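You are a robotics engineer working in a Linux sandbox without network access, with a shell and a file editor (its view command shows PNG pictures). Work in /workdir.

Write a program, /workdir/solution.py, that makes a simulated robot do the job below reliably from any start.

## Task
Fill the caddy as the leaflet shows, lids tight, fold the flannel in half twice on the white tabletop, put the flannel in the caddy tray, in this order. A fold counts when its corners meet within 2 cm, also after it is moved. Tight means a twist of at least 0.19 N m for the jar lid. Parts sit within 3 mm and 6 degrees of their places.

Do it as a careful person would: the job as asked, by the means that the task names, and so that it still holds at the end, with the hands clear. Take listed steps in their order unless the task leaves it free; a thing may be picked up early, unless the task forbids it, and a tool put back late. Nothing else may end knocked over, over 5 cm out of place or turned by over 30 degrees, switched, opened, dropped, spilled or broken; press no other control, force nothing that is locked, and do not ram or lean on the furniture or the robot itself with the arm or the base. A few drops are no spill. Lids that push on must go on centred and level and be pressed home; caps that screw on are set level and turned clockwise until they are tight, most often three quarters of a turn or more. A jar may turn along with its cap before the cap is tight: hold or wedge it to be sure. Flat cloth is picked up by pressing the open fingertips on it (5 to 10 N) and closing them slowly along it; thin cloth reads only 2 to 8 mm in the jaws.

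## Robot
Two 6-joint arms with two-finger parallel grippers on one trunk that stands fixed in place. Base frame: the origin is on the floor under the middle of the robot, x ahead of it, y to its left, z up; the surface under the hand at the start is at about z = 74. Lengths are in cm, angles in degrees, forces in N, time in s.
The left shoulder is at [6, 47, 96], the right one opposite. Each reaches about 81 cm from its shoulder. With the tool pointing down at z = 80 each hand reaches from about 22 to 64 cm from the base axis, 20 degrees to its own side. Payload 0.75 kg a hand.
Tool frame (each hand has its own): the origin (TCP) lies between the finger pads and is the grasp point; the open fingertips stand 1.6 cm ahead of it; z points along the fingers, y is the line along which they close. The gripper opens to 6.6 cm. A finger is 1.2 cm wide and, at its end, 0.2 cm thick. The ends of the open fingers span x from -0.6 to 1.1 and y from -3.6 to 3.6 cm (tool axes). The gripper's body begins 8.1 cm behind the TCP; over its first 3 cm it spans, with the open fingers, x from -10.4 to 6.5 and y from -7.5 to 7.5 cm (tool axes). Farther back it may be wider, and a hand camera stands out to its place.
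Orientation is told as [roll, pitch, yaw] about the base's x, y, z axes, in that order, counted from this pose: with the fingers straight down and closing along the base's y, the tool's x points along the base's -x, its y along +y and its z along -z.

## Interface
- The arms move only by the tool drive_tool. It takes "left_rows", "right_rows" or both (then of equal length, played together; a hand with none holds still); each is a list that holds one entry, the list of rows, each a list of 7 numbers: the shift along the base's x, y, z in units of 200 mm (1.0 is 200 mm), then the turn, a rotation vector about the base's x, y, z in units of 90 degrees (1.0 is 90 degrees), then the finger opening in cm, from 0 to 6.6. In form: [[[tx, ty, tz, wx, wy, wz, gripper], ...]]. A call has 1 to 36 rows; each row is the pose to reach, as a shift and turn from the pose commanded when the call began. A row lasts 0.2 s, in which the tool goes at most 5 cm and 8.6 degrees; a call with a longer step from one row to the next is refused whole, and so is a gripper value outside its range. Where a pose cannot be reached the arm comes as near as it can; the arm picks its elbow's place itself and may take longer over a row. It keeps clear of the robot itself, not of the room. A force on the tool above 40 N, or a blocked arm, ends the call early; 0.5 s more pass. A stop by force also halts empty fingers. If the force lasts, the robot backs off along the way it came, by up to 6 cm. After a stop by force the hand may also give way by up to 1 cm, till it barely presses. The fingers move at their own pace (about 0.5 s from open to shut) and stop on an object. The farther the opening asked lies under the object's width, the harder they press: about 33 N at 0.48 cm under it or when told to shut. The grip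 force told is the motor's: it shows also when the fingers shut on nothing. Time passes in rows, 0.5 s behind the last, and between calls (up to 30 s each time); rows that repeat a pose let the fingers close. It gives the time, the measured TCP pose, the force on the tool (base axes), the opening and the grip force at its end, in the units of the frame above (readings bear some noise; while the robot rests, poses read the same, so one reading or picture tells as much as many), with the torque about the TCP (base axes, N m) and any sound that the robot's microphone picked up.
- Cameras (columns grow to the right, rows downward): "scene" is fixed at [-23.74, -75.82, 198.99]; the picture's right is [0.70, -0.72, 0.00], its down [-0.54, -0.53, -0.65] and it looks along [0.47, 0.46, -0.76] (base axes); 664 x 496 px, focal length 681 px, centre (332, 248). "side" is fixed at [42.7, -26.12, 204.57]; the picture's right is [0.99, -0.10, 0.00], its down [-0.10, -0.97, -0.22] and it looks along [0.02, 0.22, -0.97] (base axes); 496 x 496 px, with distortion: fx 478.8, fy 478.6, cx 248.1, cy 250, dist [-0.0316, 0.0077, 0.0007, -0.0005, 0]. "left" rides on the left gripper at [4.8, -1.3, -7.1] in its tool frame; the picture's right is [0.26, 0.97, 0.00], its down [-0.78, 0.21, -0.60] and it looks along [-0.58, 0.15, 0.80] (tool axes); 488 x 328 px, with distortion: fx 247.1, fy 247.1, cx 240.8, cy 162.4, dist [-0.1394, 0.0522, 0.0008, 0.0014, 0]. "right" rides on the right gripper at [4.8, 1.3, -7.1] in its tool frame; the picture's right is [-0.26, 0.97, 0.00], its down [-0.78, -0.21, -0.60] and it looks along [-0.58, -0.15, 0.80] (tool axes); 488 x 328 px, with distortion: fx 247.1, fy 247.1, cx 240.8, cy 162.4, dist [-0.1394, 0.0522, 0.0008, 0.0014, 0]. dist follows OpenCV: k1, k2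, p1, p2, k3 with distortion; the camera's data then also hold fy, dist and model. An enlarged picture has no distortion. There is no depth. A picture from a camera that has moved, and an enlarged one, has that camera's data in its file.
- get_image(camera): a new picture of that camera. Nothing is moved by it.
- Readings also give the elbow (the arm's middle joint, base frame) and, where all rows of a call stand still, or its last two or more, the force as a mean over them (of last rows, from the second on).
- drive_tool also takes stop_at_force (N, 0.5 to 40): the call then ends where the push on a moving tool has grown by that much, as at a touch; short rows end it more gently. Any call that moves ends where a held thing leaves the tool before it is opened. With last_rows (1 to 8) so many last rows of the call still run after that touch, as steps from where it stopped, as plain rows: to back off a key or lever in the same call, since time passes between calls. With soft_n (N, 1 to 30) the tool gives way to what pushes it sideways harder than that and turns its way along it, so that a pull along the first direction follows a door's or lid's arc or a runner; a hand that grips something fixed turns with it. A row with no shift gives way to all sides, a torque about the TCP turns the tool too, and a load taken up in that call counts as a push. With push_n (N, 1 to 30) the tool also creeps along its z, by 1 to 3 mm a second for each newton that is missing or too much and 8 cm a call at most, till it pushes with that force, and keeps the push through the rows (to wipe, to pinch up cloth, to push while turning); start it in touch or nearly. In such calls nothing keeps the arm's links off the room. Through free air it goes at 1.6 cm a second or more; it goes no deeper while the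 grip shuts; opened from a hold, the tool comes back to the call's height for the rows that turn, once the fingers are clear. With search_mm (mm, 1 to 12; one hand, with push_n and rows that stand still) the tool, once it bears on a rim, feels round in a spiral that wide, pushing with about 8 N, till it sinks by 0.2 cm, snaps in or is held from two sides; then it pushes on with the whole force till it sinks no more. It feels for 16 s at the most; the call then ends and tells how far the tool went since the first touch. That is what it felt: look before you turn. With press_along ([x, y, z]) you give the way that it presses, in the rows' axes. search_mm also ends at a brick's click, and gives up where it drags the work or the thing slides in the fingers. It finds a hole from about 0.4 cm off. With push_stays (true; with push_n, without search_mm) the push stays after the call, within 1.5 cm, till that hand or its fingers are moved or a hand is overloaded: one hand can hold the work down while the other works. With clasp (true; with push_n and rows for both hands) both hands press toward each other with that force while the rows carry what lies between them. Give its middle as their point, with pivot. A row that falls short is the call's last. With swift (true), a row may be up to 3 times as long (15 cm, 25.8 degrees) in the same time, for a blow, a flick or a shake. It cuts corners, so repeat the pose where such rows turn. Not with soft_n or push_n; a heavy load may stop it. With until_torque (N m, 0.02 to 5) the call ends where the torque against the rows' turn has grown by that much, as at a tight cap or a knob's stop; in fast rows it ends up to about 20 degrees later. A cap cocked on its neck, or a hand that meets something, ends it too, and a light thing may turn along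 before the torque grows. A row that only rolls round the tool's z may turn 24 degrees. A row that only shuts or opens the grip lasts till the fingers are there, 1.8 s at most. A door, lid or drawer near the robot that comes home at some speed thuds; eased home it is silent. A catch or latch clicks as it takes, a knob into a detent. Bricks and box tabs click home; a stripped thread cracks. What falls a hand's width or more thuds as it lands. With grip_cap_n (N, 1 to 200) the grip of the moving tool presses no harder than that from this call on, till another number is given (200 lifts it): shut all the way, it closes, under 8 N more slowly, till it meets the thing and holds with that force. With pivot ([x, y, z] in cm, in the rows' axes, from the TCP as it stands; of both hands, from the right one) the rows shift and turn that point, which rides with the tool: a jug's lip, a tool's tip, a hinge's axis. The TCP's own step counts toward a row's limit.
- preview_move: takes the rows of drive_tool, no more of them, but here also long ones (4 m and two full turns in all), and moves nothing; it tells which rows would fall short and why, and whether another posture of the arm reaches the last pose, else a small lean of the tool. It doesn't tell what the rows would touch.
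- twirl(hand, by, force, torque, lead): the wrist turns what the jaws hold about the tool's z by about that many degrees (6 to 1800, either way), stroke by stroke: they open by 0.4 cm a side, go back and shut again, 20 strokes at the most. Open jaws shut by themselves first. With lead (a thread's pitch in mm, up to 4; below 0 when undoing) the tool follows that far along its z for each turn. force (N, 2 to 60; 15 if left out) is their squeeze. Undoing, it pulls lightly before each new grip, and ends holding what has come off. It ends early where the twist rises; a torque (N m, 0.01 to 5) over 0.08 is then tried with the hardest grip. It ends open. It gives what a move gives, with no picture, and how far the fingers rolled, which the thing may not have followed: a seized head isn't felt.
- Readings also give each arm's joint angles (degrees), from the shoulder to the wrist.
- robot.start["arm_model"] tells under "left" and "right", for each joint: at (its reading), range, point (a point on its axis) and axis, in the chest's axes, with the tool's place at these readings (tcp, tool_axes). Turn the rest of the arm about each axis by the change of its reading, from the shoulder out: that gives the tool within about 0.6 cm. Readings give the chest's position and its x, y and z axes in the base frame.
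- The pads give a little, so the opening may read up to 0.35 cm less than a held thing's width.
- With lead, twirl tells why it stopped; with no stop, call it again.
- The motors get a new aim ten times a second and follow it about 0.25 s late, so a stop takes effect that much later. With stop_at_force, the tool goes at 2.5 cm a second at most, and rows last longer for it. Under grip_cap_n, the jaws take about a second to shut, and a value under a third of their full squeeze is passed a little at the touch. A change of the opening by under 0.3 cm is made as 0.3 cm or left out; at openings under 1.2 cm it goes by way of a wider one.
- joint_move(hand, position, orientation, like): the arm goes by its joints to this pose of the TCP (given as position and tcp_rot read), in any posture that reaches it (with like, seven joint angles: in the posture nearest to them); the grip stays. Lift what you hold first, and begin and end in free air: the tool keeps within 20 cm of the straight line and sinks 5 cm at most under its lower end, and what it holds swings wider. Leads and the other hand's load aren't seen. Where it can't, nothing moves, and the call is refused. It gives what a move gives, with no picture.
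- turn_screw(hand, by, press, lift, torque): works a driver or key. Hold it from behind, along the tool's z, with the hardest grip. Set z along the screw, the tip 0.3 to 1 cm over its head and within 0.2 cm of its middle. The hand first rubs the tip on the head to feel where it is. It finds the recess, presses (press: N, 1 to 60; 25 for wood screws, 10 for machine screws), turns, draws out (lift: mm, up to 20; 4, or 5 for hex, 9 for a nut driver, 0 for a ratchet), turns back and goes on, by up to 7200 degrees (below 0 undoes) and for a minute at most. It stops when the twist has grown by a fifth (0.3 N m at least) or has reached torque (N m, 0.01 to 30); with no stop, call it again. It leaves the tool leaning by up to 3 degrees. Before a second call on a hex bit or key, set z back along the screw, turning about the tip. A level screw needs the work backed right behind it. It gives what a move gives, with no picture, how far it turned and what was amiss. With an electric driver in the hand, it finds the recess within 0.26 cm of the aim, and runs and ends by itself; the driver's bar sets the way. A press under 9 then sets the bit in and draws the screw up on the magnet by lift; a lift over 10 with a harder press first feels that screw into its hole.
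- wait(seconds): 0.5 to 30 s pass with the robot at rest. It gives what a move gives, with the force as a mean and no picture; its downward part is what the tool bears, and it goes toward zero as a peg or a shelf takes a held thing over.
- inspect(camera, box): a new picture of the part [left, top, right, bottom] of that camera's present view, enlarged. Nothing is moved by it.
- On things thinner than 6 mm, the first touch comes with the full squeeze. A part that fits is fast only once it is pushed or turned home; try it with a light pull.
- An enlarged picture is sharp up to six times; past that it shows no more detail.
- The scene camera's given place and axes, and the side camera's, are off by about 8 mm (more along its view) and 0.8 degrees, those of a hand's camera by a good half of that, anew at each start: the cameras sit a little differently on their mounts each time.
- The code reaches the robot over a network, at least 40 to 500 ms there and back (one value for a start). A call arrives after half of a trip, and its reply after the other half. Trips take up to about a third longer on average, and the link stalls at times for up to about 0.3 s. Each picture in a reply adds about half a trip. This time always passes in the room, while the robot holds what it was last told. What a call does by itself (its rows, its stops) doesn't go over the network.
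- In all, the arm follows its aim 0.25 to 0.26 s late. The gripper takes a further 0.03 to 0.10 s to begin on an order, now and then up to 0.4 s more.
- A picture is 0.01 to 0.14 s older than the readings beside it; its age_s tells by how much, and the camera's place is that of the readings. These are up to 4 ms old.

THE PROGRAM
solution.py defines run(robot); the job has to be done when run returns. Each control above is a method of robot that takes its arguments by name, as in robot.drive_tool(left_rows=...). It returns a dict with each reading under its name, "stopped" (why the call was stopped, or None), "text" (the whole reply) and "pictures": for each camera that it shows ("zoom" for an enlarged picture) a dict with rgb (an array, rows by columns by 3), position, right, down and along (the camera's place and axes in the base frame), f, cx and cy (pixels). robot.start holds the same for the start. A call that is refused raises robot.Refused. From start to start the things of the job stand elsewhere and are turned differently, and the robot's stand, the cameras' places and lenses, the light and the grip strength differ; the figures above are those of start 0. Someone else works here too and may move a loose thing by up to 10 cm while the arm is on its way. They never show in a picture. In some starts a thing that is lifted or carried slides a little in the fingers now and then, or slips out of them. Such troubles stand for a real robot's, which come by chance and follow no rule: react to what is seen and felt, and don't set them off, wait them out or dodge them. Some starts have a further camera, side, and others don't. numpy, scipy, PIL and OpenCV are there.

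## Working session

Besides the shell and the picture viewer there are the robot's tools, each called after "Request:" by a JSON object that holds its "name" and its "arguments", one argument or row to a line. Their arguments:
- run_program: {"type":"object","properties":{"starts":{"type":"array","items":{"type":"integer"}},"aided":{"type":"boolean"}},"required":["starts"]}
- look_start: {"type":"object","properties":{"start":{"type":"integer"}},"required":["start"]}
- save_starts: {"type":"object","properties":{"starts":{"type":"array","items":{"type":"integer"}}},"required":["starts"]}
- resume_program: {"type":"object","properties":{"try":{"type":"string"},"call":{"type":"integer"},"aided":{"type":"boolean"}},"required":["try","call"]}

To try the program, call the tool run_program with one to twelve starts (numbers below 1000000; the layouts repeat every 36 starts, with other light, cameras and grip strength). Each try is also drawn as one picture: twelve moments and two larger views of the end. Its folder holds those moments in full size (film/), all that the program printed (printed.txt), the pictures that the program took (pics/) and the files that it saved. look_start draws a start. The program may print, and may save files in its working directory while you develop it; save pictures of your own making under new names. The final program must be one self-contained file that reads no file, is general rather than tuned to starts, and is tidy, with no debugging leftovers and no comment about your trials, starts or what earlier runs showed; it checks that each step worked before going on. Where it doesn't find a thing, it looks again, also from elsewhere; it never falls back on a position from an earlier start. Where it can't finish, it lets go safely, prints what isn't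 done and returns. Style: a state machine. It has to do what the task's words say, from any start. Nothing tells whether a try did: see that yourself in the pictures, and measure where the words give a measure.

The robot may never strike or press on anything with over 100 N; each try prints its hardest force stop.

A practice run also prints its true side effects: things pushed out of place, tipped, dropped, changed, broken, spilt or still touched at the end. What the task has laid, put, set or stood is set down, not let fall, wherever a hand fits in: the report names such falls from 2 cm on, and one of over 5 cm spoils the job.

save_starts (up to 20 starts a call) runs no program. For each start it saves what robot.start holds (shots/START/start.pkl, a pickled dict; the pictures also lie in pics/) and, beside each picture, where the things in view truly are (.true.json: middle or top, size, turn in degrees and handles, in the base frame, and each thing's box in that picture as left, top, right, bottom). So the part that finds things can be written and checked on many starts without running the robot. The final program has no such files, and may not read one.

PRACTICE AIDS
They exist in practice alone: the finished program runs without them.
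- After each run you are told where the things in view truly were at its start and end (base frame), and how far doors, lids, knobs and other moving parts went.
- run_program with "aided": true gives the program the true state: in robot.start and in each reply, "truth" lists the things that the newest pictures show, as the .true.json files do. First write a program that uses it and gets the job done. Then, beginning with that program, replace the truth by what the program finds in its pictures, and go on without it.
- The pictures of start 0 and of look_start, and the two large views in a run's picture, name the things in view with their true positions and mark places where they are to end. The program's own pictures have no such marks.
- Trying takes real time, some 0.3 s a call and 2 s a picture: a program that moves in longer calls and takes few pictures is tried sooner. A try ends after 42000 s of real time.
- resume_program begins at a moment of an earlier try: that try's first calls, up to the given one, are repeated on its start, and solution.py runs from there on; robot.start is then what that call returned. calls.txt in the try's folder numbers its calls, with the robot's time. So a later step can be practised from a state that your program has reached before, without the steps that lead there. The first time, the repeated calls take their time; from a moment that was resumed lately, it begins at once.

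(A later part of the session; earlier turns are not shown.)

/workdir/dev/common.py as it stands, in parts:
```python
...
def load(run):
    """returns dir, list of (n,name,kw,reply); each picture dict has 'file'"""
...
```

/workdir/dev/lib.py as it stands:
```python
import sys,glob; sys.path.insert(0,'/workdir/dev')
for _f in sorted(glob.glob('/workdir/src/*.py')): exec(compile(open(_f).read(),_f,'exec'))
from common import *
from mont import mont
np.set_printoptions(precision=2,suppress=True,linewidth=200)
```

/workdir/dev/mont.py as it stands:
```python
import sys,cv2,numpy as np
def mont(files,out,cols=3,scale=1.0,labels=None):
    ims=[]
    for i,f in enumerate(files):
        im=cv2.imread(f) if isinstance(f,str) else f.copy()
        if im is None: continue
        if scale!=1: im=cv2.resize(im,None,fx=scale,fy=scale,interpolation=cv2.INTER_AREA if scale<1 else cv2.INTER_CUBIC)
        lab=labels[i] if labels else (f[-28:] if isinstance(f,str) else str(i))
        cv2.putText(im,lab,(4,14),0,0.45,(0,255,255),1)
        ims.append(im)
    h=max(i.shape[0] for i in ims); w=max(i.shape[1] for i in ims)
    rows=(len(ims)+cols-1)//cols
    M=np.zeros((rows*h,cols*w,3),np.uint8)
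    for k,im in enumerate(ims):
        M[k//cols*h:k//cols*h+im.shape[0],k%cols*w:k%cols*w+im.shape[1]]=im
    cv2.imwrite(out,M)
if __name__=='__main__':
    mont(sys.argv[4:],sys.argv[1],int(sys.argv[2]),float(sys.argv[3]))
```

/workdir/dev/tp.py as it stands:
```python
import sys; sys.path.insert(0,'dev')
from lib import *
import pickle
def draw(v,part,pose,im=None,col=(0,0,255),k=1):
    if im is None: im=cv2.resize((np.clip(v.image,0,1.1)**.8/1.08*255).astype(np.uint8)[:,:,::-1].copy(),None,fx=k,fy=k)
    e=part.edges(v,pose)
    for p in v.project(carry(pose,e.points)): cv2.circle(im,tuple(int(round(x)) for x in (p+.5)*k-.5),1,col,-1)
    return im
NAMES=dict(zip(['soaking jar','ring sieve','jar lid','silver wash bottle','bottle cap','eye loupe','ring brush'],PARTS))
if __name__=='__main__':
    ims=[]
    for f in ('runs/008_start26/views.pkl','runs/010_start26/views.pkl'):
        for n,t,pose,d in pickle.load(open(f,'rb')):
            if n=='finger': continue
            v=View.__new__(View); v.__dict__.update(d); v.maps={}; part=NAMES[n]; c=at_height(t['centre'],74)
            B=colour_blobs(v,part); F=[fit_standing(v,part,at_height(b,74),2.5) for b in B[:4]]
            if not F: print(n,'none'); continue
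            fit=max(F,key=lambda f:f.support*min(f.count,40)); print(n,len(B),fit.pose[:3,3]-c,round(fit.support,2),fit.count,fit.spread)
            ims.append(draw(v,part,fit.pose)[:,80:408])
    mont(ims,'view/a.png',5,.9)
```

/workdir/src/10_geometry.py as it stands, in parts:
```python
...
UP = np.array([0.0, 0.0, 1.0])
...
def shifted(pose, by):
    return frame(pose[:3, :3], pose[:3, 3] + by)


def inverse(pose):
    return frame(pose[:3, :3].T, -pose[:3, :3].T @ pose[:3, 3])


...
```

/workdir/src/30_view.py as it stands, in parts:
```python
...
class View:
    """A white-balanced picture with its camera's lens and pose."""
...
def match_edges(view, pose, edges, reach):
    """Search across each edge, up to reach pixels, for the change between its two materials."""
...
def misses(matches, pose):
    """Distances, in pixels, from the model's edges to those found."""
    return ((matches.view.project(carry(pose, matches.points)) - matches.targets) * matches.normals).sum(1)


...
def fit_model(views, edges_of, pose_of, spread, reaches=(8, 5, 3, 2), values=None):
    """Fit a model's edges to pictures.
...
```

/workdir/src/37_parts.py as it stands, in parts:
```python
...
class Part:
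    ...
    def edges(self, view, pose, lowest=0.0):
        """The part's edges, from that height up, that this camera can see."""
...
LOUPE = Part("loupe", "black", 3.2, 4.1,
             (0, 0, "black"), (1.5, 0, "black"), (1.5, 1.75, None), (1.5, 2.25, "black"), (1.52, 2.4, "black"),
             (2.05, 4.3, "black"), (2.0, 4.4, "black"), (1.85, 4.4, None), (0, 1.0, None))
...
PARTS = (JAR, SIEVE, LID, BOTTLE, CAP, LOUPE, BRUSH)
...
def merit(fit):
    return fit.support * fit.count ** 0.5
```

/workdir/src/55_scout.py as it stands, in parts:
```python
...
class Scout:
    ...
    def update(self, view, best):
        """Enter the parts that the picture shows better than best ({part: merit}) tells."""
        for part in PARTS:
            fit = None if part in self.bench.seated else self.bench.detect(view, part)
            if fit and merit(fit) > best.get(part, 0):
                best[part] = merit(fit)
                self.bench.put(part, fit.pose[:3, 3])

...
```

```bash
cd /workdir && for s in 1 7; do grep -h -E "^bear" runs/052_start$s/debug.txt | awk '{print $2,$5,$(NF-1),$NF}' | tr '\n' ';' | cut -c1-1100; echo; done; grep -h -E "^bear [0-9.]+ 0.0" runs/052_start*/debug.txt | cut -c1-100; grep -h -E "^seated" runs/052_start*/debug.txt | sed -e 's/\[[^]]*\] \([0-9.]* [0-9]*\)$/\1/' | sort | cut -c1-90
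```

```text
22.0 0.12 (177.0, -17.0);25.15 -0.03 (199.0, -40.0);26.2 0.04 (222.0, -64.0);26.7 0.01 (246.0, -88.0);26.85 0.01 (268.0, -111.0);26.9 0.01 (292.0, -135.0);38.0 -0.02 (314.0, -159.0);42.2 0.01 (337.0, 177.0);46.85 -0.03 (1.0, 153.0);48.45 0.1 (24.0, 129.0);48.85 0.04 (47.0, 106.0);48.75 -0.07 (69.0, 83.0);48.15 0.03 (93.0, 59.0);47.05 0.14 (115.0, 36.0);49.0 0.07 (139.0, 12.0);50.1 -0.03 (161.0, -11.0);50.55 -0.03 (185.0, -35.0);52.0 0.0 (207.0, -58.0);52.45 0.0 (231.0, -82.0);38.0 -0.04 (254.0, -105.0);41.45 0.1 (276.0, -128.0);44.15 -0.03 (300.0, -152.0);45.25 0.16 (319.0, -175.0);47.4 0.26 (321.0, 163.0);48.1 0.3 (322.0, 141.0);48.45 0.21 (323.0, 119.0);48.05 0.3 (322.0, 98.0);46.85 0.33 (325.0, 76.0);45.4 0.29 (326.0, 56.0);45.35 0.19 (326.0, 34.0);28.0 -0.06 (326.0, 33.0);36.73 -0.11 (326.0, 33.0);44.1 -0.01 (326.0, 33.0);48.27 -0.04 (326.0, 33.0);50.76 -0.08 (326.0, 33.0);

22.0 0.11 (253.0, 60.0);26.05 0.0 (276.0, 36.0);28.05 0.06 (299.0, 13.0);27.9 0.03 (321.0, -10.0);28.25 0.06 (344.0, -33.0);27.7 -0.01 (6.0, -56.0);38.0 0.09 (30.0, -80.0);42.5 0.13 (52.0, -103.0);44.95 0.01 (76.0, -127.0);47.8 0.06 (99.0, -150.0);49.9 0.04 (121.0, -173.0);51.15 0.06 (145.0, 163.0);52.3 0.13 (167.0, 140.0);53.3 0.02 (191.0, 116.0);53.3 0.03 (214.0, 93.0);53.3 0.07 (237.0, 69.0);53.3 -0.01 (260.0, 46.0);53.3 0.06 (283.0, 23.0);52.8 0.04 (305.0, 0.0);38.0 -0.01 (329.0, -24.0);41.55 0.06 (351.0, -47.0);46.5 0.07 (15.0, -71.0);49.3 0.16 (36.0, -93.0);50.85 0.29 (39.0, -115.0);51.3 0.18 (40.0, -138.0);51.6 0.33 (40.0, -160.0);50.35 0.31 (42.0, 178.0);49.35 0.22 (42.0, 156.0);48.7 0.32 (42.0, 134.0);47.9 0.21 (43.0, 112.0);28.0 -0.01 (42.0, 112.0);36.99 -0.01 (42.0, 112.0);44.53 -0.03 (42.0, 112.0);49.52 -0.01 (42.0, 112.0);52.13 -0.04 (42.0, 112.0);

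bear 28.0 0.0 tau -0.06 [ 0.27  0.64 17.53] [-0.06  0.07 -0.02]  (326.0, 33.0)
bear 36.73 0.0 tau -0.11 [-3.54 -2.28 20.27] [-0.1   0.04  0.  ]  (326.0, 33.0)
bear 44.1 0.0 tau -0.01 [-2.05 -0.56 26.67] [-0.1   0.08 -0.01]  (326.0, 33.0)
bear 48.27 0.0 tau -0.04 [-4.02 -2.2  30.02] [-0.06  0.08 -0.02]  (326.0, 33.0)
bear 50.76 0.0 tau -0.08 [-0.53  0.05 34.56] [-0.06  0.09 -0.03]  (326.0, 33.0)
bear 28.0 0.0 tau 0.06 [ 1.34  0.2  15.37] [-0.02  0.04  0.1 ]  (275.0, -111.0)
bear 37.81 0.0 tau -0.03 [ 1.47  0.33 19.94] [-0.05  0.03  0.09]  (275.0, -111.0)
bear 45.34 0.0 tau 0.01 [-1.41 -0.9  24.19] [-0.06  0.07  0.09]  (275.0, -111.0)
bear 50.75 0.0 tau -0.12 [-1.13 -0.66 27.18] [-0.07  0.07  0.08]  (275.0, -111.0)
bear 54.66 0.0 tau -0.13 [ 2.15  0.33 32.46] [-0.05  0.07  0.07]  (275.0, -111.0)
bear 28.0 0.0 tau 0.05 [ 0.7   0.91 15.24] [ 0.03 -0.07  0.13]  (297.0, -14.0)
bear 37.88 0.0 tau 0.05 [ 0.73  0.51 19.23] [-0.06 -0.07  0.05]  (297.0, -14.0)
bear 45.76 0.0 tau 0.02 [-0.49 -0.33 23.54] [-0.08 -0.04  0.03]  (297.0, -14.0)
bear 51.49 0.0 tau 0.04 [-0.68 -0.43 27.46] [-0.07 -0.02  0.02]  (297.0, -14.0)
bear 55.26 0.0 tau -0.05 [ 3.6   2.91 32.76] [ 0.04 -0.03 -0.01]  (297.0, -14.0)
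bear 28.0 0.0 tau -0.01 [-2.68 -0.54 17.01] [ 0.05 -0.05  0.09]  (42.0, 112.0)
bear 36.99 0.0 tau -0.01 [ 0.12 -0.12 19.93] [ 0.05 -0.08  0.09]  (42.0, 112.0)
bear 44.53 0.0 tau -0.03 [ 0.91  0.14 25.01] [ 0.03 -0.09 -0.01]  (42.0, 112.0)
bear 49.52 0.0 tau -0.01 [-0.49 -0.58 29.79] [ 0.01 -0.09 -0.01]  (42.0, 112.0)
bear 52.13 0.0 tau -0.04 [ 1.16 -0.15 32.78] [ 0.03 -0.08 -0.02]  (42.0, 112.0)
bear 28.0 0.0 tau -0.05 [-1.04 -0.63 15.76] [-0.02 -0.06  0.18]  (89.0, 130.0)
bear 37.62 0.0 tau -0.09 [-0.94 -0.78 21.09] [-0.24 -0.17  0.13]  (89.0, 130.0)
bear 44.58 0.0 tau 0.05 [-1.71 -1.09 25.59] [-0.26 -0.15  0.12]  (89.0, 130.0)
bear 49.28 0.0 tau -0.08 [-1.84 -1.64 29.76] [-0.29 -0.16  0.1 ]  (89.0, 130.0)
bear 51.9 0.0 tau -0.07 [-0.19  0.31 32.97] [-0.29 -0.15  0.1 ]  (89.0, 130.0)
bear 28.0 0.0 tau 0.0 [ 5.    1.04 17.31] [0.02 0.   0.01]  (326.0, -158.0)
bear 36.84 0.0 tau -0.0 [-4.14 -1.38 18.96] [ 0.02 -0.01  0.02]  (326.0, -158.0)
bear 44.86 0.0 tau 0.03 [-4.6  -1.32 24.34] [ 0.02 -0.01  0.02]  (326.0, -158.0)
bear 50.19 0.0 tau -0.04 [ 0.51 -0.35 29.53] [ 0.03 -0.02  0.02]  (326.0, -158.0)
bear 52.93 0.0 tau 0.03 [-9.24 -2.78 28.49] [ 0.03 -0.01  0.03]  (326.0, -158.0)
bear 56.18 0.0 tau 0.05 [-7.81 -2.21 31.25] [ 0.04 -0.02  0.02]  (326.0, -158.0)
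seated bottle [-0.04  0.01  0.26] [ 0.01 -0.49] 1.0 80
seated bottle [-0.05  0.04  0.2 ] [ 0.01 -0.03] 0.94 78
seated bottle [-0.07  0.1   0.26] [ 0.09 -0.32] 0.93 63
seated bottle [-0.13  0.05  0.31] [ 0.15 -0.42] 0.9 73
seated bottle [-0.14  0.08  0.09] [0.37 0.19] 0.95 76
seated bottle [0.08 0.05 0.18] [ 0.31 -1.12] 1.0 79
seated brush [ 0.01  0.02 -0.3 ] [-0.64  0.26] 0.56 33
seated brush [-0.01 -0.   -0.14] [-0.05 -0.03] 0.71 44
seated brush [-0.04  0.    0.25] [0.12 0.46] 0.65 39
seated brush [-0.04  0.04 -0.13] [-0.42  0.14] 0.49 30
seated brush [-0.29 -0.37 -0.  ] [ 0.08 -0.87] 0.36 22
seated brush [-0.32 -0.36 -0.  ] [-0.01 -0.51] 0.34 20
seated brush [-0.32 -0.36 -0.02] [-0.02 -0.53] 0.34 20
seated brush [-0.33 -0.35  0.  ] [-0.1  -0.62] 0.32 19
seated cap [ 0.   -0.01  0.07] [-0.    0.04] 1.0 47
seated cap [ 0.02 -0.   -0.02] [ 0.26 -0.18] 1.0 48
seated cap [-0.05  0.05 -0.04] [-0.05 -0.28] 1.0 48
seated cap [-0.06  0.02 -0.01] [-0.08  0.1 ] 0.98 47
seated cap [-0.09 -0.04  0.05] [ 0.2  -0.54] 1.0 48
seated cap [0.06 0.02 0.03] [0.46 0.05] 1.0 48
seated jar [-0.02  0.02  0.04] [-0.14  1.26] 0.87 128
seated jar [-0.04 -0.02  0.04] [-0.58  0.95] 0.92 133
seated jar [-0.06 -0.01  0.07] [-0.88  1.35] 0.97 142
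seated jar [-0.07 -0.11  0.09] [-0.62  1.  ] 0.92 147
seated jar [-0.15  0.01  0.06] [-0.05  1.19] 0.89 135
seated jar [-0.16 -0.09  0.07] [-0.83  0.96] 0.83 125
seated lid [-0.06 -0.02  0.11] [-0.37 -0.15] 0.96 70
seated lid [-0.07  0.01  0.07] [-0.46 -0.1 ] 0.95 69
seated lid [-0.07  0.04  0.04] [-0.14  0.12] 0.97 71
seated lid [-0.07  0.04 -0.01] [-0.31 -0.1 ] 0.97 71
seated lid [-0.07  0.09 -0.01] [ 0.39 -0.45] 0.95 69
seated lid [-0.08  0.    0.04] [-0.02 -0.14] 0.96 70
seated loupe [ 0.02 -0.09 -0.06] [-0.24 -0.62] 0.49 23
seated loupe [ 0.04 -0.03 -0.2 ] [-0.69  0.33] 0.41 19
seated loupe [ 0.09 -0.13 -0.31] [0.91 0.83] 0.51 24
seated loupe [-0.    0.01  0.16] [ 0.02 -0.5 ] 0.57 26
seated loupe [0.04 0.06 0.15] [-0.47  0.2 ] 0.44 20
seated sieve [-0.02  0.08 -0.02] [-0.34 -0.01] 1.0 9
seated sieve [-0.05 -0.07  0.05] [ 0.17 -0.03] 1.0 8
seated sieve [-0.07  0.01  0.25] [-0.37  0.57] 1.0 13
seated sieve [-0.09 -0.01  0.21] [0.07 0.55] 1.0 13
seated sieve [-0.14 -0.05 -0.01] [ 0.25 -0.42] 1.0 8
seated sieve [0.05 0.06 0.11] [-0.13  0.29] 1.0 11
```

```bash
cd /workdir && python3 dev/mont.py view/a.png 3 0.85 runs/052_start3/048_pick_loupe.jpg runs/052_start8/061_pick_brush.jpg runs/052_start8/062_hold_brush.jpg runs/052_start8/063_hold_brush.jpg runs/052_start8/064_hold_brush.jpg runs/052_start8/066_done_brush.jpg; grep -h -B6 SLID runs/052_start6/debug.txt runs/052_start8/debug.txt | grep -E "^(hold|SLID)" | cut -c1-150
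```

```text
hold bottle 2.94 [ 0.11 -0.02 -0.01  0.3   1.09] [0.1  0.03 0.1  0.38 0.99] 0.36 23
SLID bottle 1.8 [-0.17  0.03 -0.79 -0.02  1.94] 0.63 [1.7, 3.0, 3.3, 3.3, 1.9]
hold jar 4.7 [ 0.01 -0.04  0.36  0.14 -0.18] [0.02 0.02 0.06 0.47 0.48] 0.3 43
SLID jar 2.4 [-0.07 -0.02 -0.42  0.32  0.45] 0.73 [1.9, 3.0, 6.2, 6.2, 6.2]
hold jar 4.93 [ 0.01  0.02 -0.06  0.16  0.08] [0.01 0.01 0.04 0.28 0.24] 0.59 85
SLID jar 0.6 [-0.    0.   -0.6  -0.08  0.16] 0.68 [5.4, 5.5, 1.7, 1.6, 1.3]
hold brush 1.47 [-0.07 -0.02 -0.15  0.09  0.05] [0.09 0.04 0.08 0.59 1.27] 0.96 24
hold brush 1.47 [-0.02  0.01  0.06 -0.02 -0.02] [0.12 0.04 0.26 0.63 1.76] 0.56 14
SLID brush 1.8 [-0.21 -0.06 -0.33  0.38 -2.2 ] 0.71 [2.1, 2.0, 2.5, 2.7, 0.8]
```

View /workdir/view/a.png

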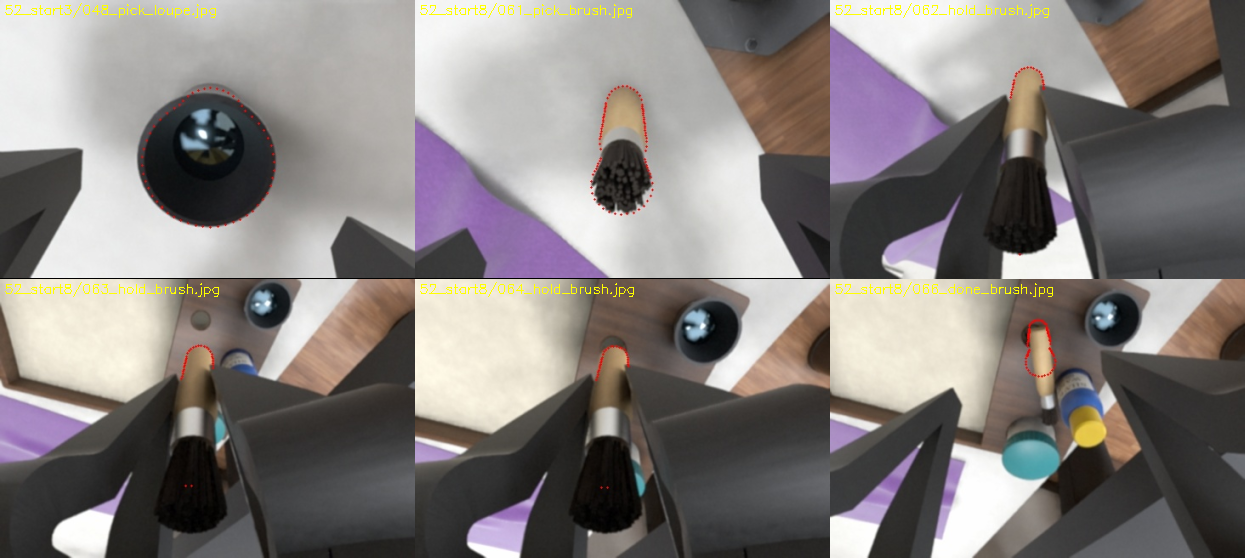

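```bash
cd /workdir && cat dev/tq.py | head -20; cat > dev/tq9.py <<'E'
from lib import *
import pickle,re,collections,time
def loadview(f):
    d,pose=pickle.load(open(f,'rb')); v=View.__new__(View); v.__dict__.update(d); v.image=v.image.astype(np.float32); v.clear=v.clear.astype(np.float32)
    logs=np.log(cv2.GaussianBlur(v.image,(0,0),.7)+.03); v.features=(logs[...,0]-logs[...,1],logs[...,2]-logs[...,1],v.image[...,1]); return v,pose
P={p.name:p for p in PARTS}
def search(view,part,pose):
    fits=[]
    for slid in np.arange(0,2.5,.4):
        f=fit_model([view],part.edges,lambda v:shifted(pose,pose[:3,:3]@(v-slid*UP)),[.04,.04,.2],(6,4,2))
        fits.append((merit(f)*(1 if slid==0 else .85),slid-f.values[2],f))
    return max(fits,key=lambda e:e[0]),[round(f[0],1) for f in fits]
if __name__=='__main__':
  R=collections.defaultdict(list)
  for d in sorted(glob.glob('/workdir/runs/052_*')):
    fs=sorted(glob.glob(d+'/*.pk')); prev=None
    for f in fs:
        m=re.search(r'\d+_(\w+?)_(\w*)\.pk',f.split('/')[-1])
        if m[1]=='pick': prev=None
        if m[1]!='hold': continue
        v,pose=loadview(f); part=P[m[2]]
        if prev is not None:
            p0=v.pose@prev; out=[]
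            for s in (0,.7,1.5):
                (me,sl,fit),ms=search(v,part,shifted(p0,s*p0[:3,2])); out.append(sl-s)
            R[part.name].append(out)
            if max(abs(x) for x in out)>.3: print(f[-36:],np.array(out),ms)
        prev=inverse(v.pose)@pose
  for k,v in R.items(): print(k,len(v),np.percentile(np.abs(v),[50,90],axis=0).ravel())
E
cd dev && time python3 tq9.py
```

```text
import sys; sys.path.insert(0,'dev')
from tp import *
def loadview(f):
    d,pose=pickle.load(open(f,'rb')); v=View.__new__(View); v.__dict__.update(d); v.image=v.image.astype(np.float32); v.clear=v.clear.astype(np.float32)
    logs=np.log(cv2.GaussianBlur(v.image,(0,0),.7)+.03); v.features=(logs[...,0]-logs[...,1],logs[...,2]-logs[...,1],v.image[...,1]); return v,pose
PN={p.name:p for p in PARTS}
if __name__=='__main__':
    for f in sorted(glob.glob('runs/047*/*pick*.pk')):
        v,pose=loadview(f); part=PN[f[:-3].split('_')[-1]]; e=part.edges(v,pose); uv,n=edge_pixels(v,pose,e); k=e.inner==(part.colour if part is not JAR else 'grey')
        F=[sample(x,(uv-3*n)[k]) for x in v.features]
        print(f[15:],'px/cm %.0f'%(v.focal[0]/length(v.eye-pose[:3,3])),*[np.percentile(x,[10,30,70,90]) for x in F])
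ir/runs/052_start1/010_hold_sieve.pk [-0.03 -0.43 -0.14] [2.1, 1.9, 4.1, 4.6, 4.3, 3.7, 2.3]
r/runs/052_start6/030_hold_bottle.pk [1.13 0.6  0.6 ] [0.2, 0.1, 0.1, 0.2, 0.7, 1.7, 1.4]
r/runs/052_start6/033_hold_bottle.pk [0.48 0.48 0.48] [0.4, 0.5, 0.4, 0.6, 5.1, 5.2, 5.2]
kdir/runs/052_start7/029_hold_lid.pk [0.39 0.41 0.41] [0.1, 0.1, 1.4, 1.1, 2.4, 2.7, 0.5]
jar 16 [0.01 0.01 0.01 0.22 0.24 0.24]
sieve 18 [0.01 0.06 0.06 0.03 0.24 0.15]
lid 19 [0.   0.01 0.01 0.03 0.04 0.04]
bottle 17 [0.02 0.02 0.02 0.31 0.32 0.32]
cap 17 [0.   0.03 0.03 0.04 0.08 0.08]
loupe 15 [0.01 0.02 0.02 0.02 0.04 0.04]
brush 16 [0.   0.01 0.01 0.07 0.23 0.23]
real	0m22.171s
user	0m22.045s
sys	0m0.183s
```

```bash
cd /workdir && grep -E "^(hold|pick|SLID|enter|set_down|gripped).*" runs/052_start6/debug.txt | grep -A12 -m1 "pick.*bottle" | cut -c1-130; grep -E "^(hold|pick|SLID|enter|set_down|gripped).*" runs/052_start7/debug.txt | grep -A10 -m1 "pick.*lid" | cut -c1-130; python3 dev/mont.py view/a.png 4 0.62 runs/052_start6/029_hold_bottle.jpg runs/052_start6/030_hold_bottle.jpg runs/052_start6/032_hold_bottle.jpg runs/052_start6/033_hold_bottle.jpg runs/052_start7/028_hold_lid.jpg runs/052_start7/029_hold_lid.jpg runs/052_start8/002_hold_jar.jpg runs/052_start8/003_hold_jar.jpg
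```

```text
pick left bottle [ 1.8   0.   -0.68 -1.16] fit [-0.08  0.03  0.17] 0.89 89
gripped 2.94 0.14 [ 0.11  0.07 -0.12]
hold bottle 2.94 [-0.13  0.07 -0.05 -0.09 -0.42] [0.05 0.02 0.09 0.26 0.41] 0.59 39
hold bottle 2.94 [ 0.11 -0.02 -0.01  0.3   1.09] [0.1  0.03 0.1  0.38 0.99] 0.36 23
SLID bottle 1.8 [-0.17  0.03 -0.79 -0.02  1.94] 0.63 [1.7, 3.0, 3.3, 3.3, 1.9]
set_down -0.07 [ 0.1 -0.8 11.4]
pick right bottle [1.8  0.   1.17 0.75] fit [-0.02 -0.04 -0.12] 0.82 81
gripped 2.95 0.06 [ 0.01  0.09 -0.17]
hold bottle 2.95 [-0.2  -0.07  0.21  0.46  0.43] [0.03 0.02 0.05 0.29 0.34] 0.74 56
hold bottle 2.94 [ 0.01 -0.01  0.48 -0.47  0.11] [0.04 0.01 0.05 0.24 0.35] 0.83 64
hold bottle 2.94 [-0.02  0.    0.03 -0.14  0.19] [0.04 0.01 0.06 0.21 0.34] 0.78 60
enter bottle 0.04 0.1 [0.05 0.04 1.46] [0.6 1.4 2.7]
pick left cap [ 1.53  0.   -0.47 -0.11] fit [-0.04  0.03  0.14] 0.98 46
pick left lid [ 1.8   0.   -0.44 -1.14] fit [-0.04 -0.06 -0.03] 0.92 66
gripped 5.54 0.07 [-0.03  0.03 -0.05]
hold lid 5.54 [ 0.04 -0.05  0.03 -0.02 -0.04] [0.02 0.02 0.04 0.6  1.34] 0.98 65
hold lid 5.54 [-0.01 -0.01  0.01 -0.13  0.04] [0.02 0.02 0.04 0.59 1.36] 0.85 57
set_down 0.02 [ 0.6 -1.7 13.5]
pick right lid [1.8  0.   1.14 0.28] fit [ 0.07 -0.07 -0.11] 0.95 69
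gripped 5.5 0.06 [-0.05 -0.11 -0.07]
hold lid 5.5 [ 0.08  0.02  0.02 -0.1   0.27] [0.02 0.02 0.05 0.6  1.34] 0.97 56
hold lid 5.5 [ 0.02  0.   -0.02  0.04  0.25] [0.02 0.02 0.05 0.61 1.35] 0.97 56
hold lid 5.5 [ 0.01 -0.    0.01 -0.16 -0.67] [0.02 0.02 0.05 0.61 1.41] 0.98 58
enter lid 0.17 0.51 [0.42 0.05 0.81] [ 2.1  0.5 17.9][ WARN:0@0.021] global loadsave.cpp:275 findDecoder imread_('runs/052_start7/028_hold_lid.jpg'): can't open/read file: check file path/integrity
```

View /workdir/view/a.png

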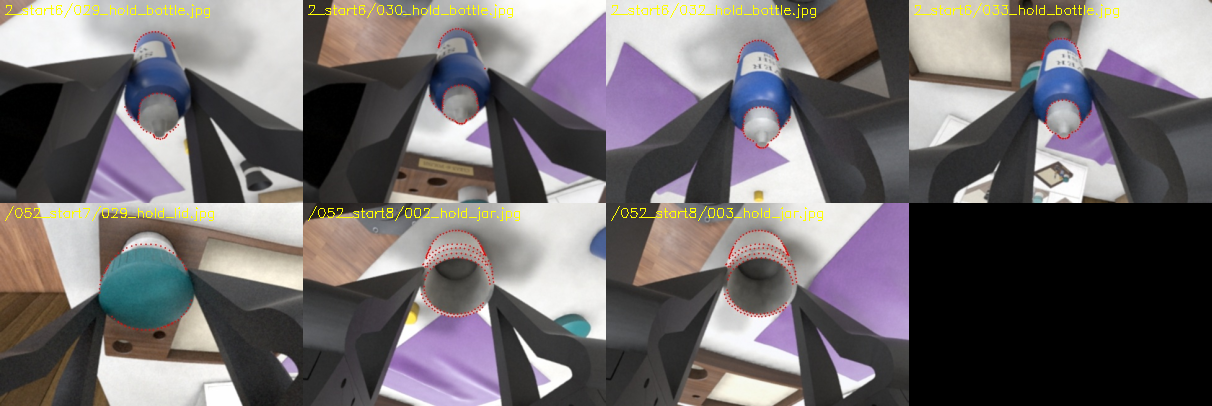

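```bash
cd /workdir && cat > dev/tq10.py <<'E'
from tq9 import *
for f in sorted(glob.glob('/workdir/runs/05[02]_*/*pick_loupe.pk')):
    v,pose=loadview(f); out=[]
    for sz in (.12,.4):
        fit=fit_model([v],LOUPE.edges,lambda x:shifted(pose,x),[1,1,sz],(8,5,4,3,2)); m=match_edges(v,fit.pose,LOUPE.edges(v,fit.pose),3); e=misses(m,fit.pose)
        out+= [fit.values[2].round(2),round(fit.support,2),fit.count,len(e),m.expected,np.median(e).round(1),np.std(e).round(1),'|']
    print(f[14:29],int(v.focal[0]),*out)
E
cd dev; python3 tq10.py; grep -E "^(hold|enter|low|high).*" ../runs/052_start7/debug.txt | grep -A7 -m1 "enter lid" | cut -c1-130
```

```text
050_start0/051_ 403 0.02 0.72 54 59 75 -0.0 0.7 | 0.02 0.72 54 59 75 -0.0 0.7 |
052_start1/048_ 462 0.03 0.8 47 47 59 -0.1 0.2 | 0.03 0.8 47 47 59 -0.0 0.2 |
052_start1/051_ 423 0.03 0.79 46 47 58 -0.0 0.3 | 0.04 0.79 46 47 58 0.0 0.3 |
052_start3/048_ 447 0.04 0.39 23 31 58 -0.2 1.0 | 0.48 0.79 45 47 57 -0.0 0.6 |
052_start3/052_ 447 0.01 0.36 21 28 59 -0.1 0.9 | 0.52 0.78 45 46 58 -0.0 0.3 |
052_start3/056_ 443 -0.01 0.39 23 31 59 -0.0 1.0 | 0.46 0.79 45 46 57 0.0 0.4 |
052_start3/060_ 444 0.33 0.77 44 45 57 -0.3 0.4 | 0.37 0.77 44 45 57 -0.0 0.4 |
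052_start6/048_ 410 0.02 0.81 47 48 58 -0.0 0.4 | 0.02 0.81 47 48 58 -0.0 0.4 |
052_start6/051_ 429 -0.02 0.74 43 43 58 0.0 0.3 | -0.02 0.74 43 43 58 0.0 0.2 |
052_start7/053_ 419 0.01 0.82 47 47 57 -0.0 0.4 | 0.01 0.82 47 47 57 -0.1 0.4 |
052_start7/056_ 439 -0.01 0.78 47 46 60 0.0 0.2 | -0.01 0.77 46 47 60 0.0 0.5 |
052_start8/048_ 467 -0.02 0.72 44 46 61 0.0 0.4 | -0.02 0.72 44 46 61 0.0 0.4 |
052_start8/051_ 412 0.01 0.76 44 45 58 0.0 0.4 | 0.01 0.76 44 45 58 0.0 0.4 |
052_start9/051_ 451 0.05 0.73 43 44 59 -0.0 0.3 | 0.05 0.73 43 44 59 -0.0 0.3 |
052_start9/054_ 447 -0.01 0.78 45 45 58 -0.0 0.3 | -0.01 0.78 45 45 58 -0.0 0.3 |
enter lid 0.17 0.51 [0.42 0.05 0.81] [ 2.1  0.5 17.9]
hold lid 5.5 [0.09 0.   0.25 0.06 1.24] [0.03 0.02 0.06 0.65 1.59] 0.64 39
low [-0.02 -0.01 -0.04  0.03 -0.16 -0.1 ] [0.03 0.03 0.05 0.21 0.16 0.14] 0.96 147
enter lid 0.03 0.12 [0.13 0.08 0.42] [-0.1 -0.3  8. ]
low [-0.03  0.03 -0.03  0.09 -0.07 -0.19] [0.03 0.03 0.05 0.28 0.25 0.17] 0.95 74
hold bottle 2.96 [ 0.01 -0.02  0.17 -0.46  0.43] [0.04 0.02 0.07 0.28 0.33] 0.55 40
hold bottle 2.96 [-0.    0.01  0.02 -0.11  0.07] [0.04 0.01 0.08 0.24 0.33] 0.63 46
hold bottle 2.98 [-0.11 -0.01  0.1   0.46  0.3 ] [0.04 0.02 0.06 0.27 0.38] 0.75 55
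```

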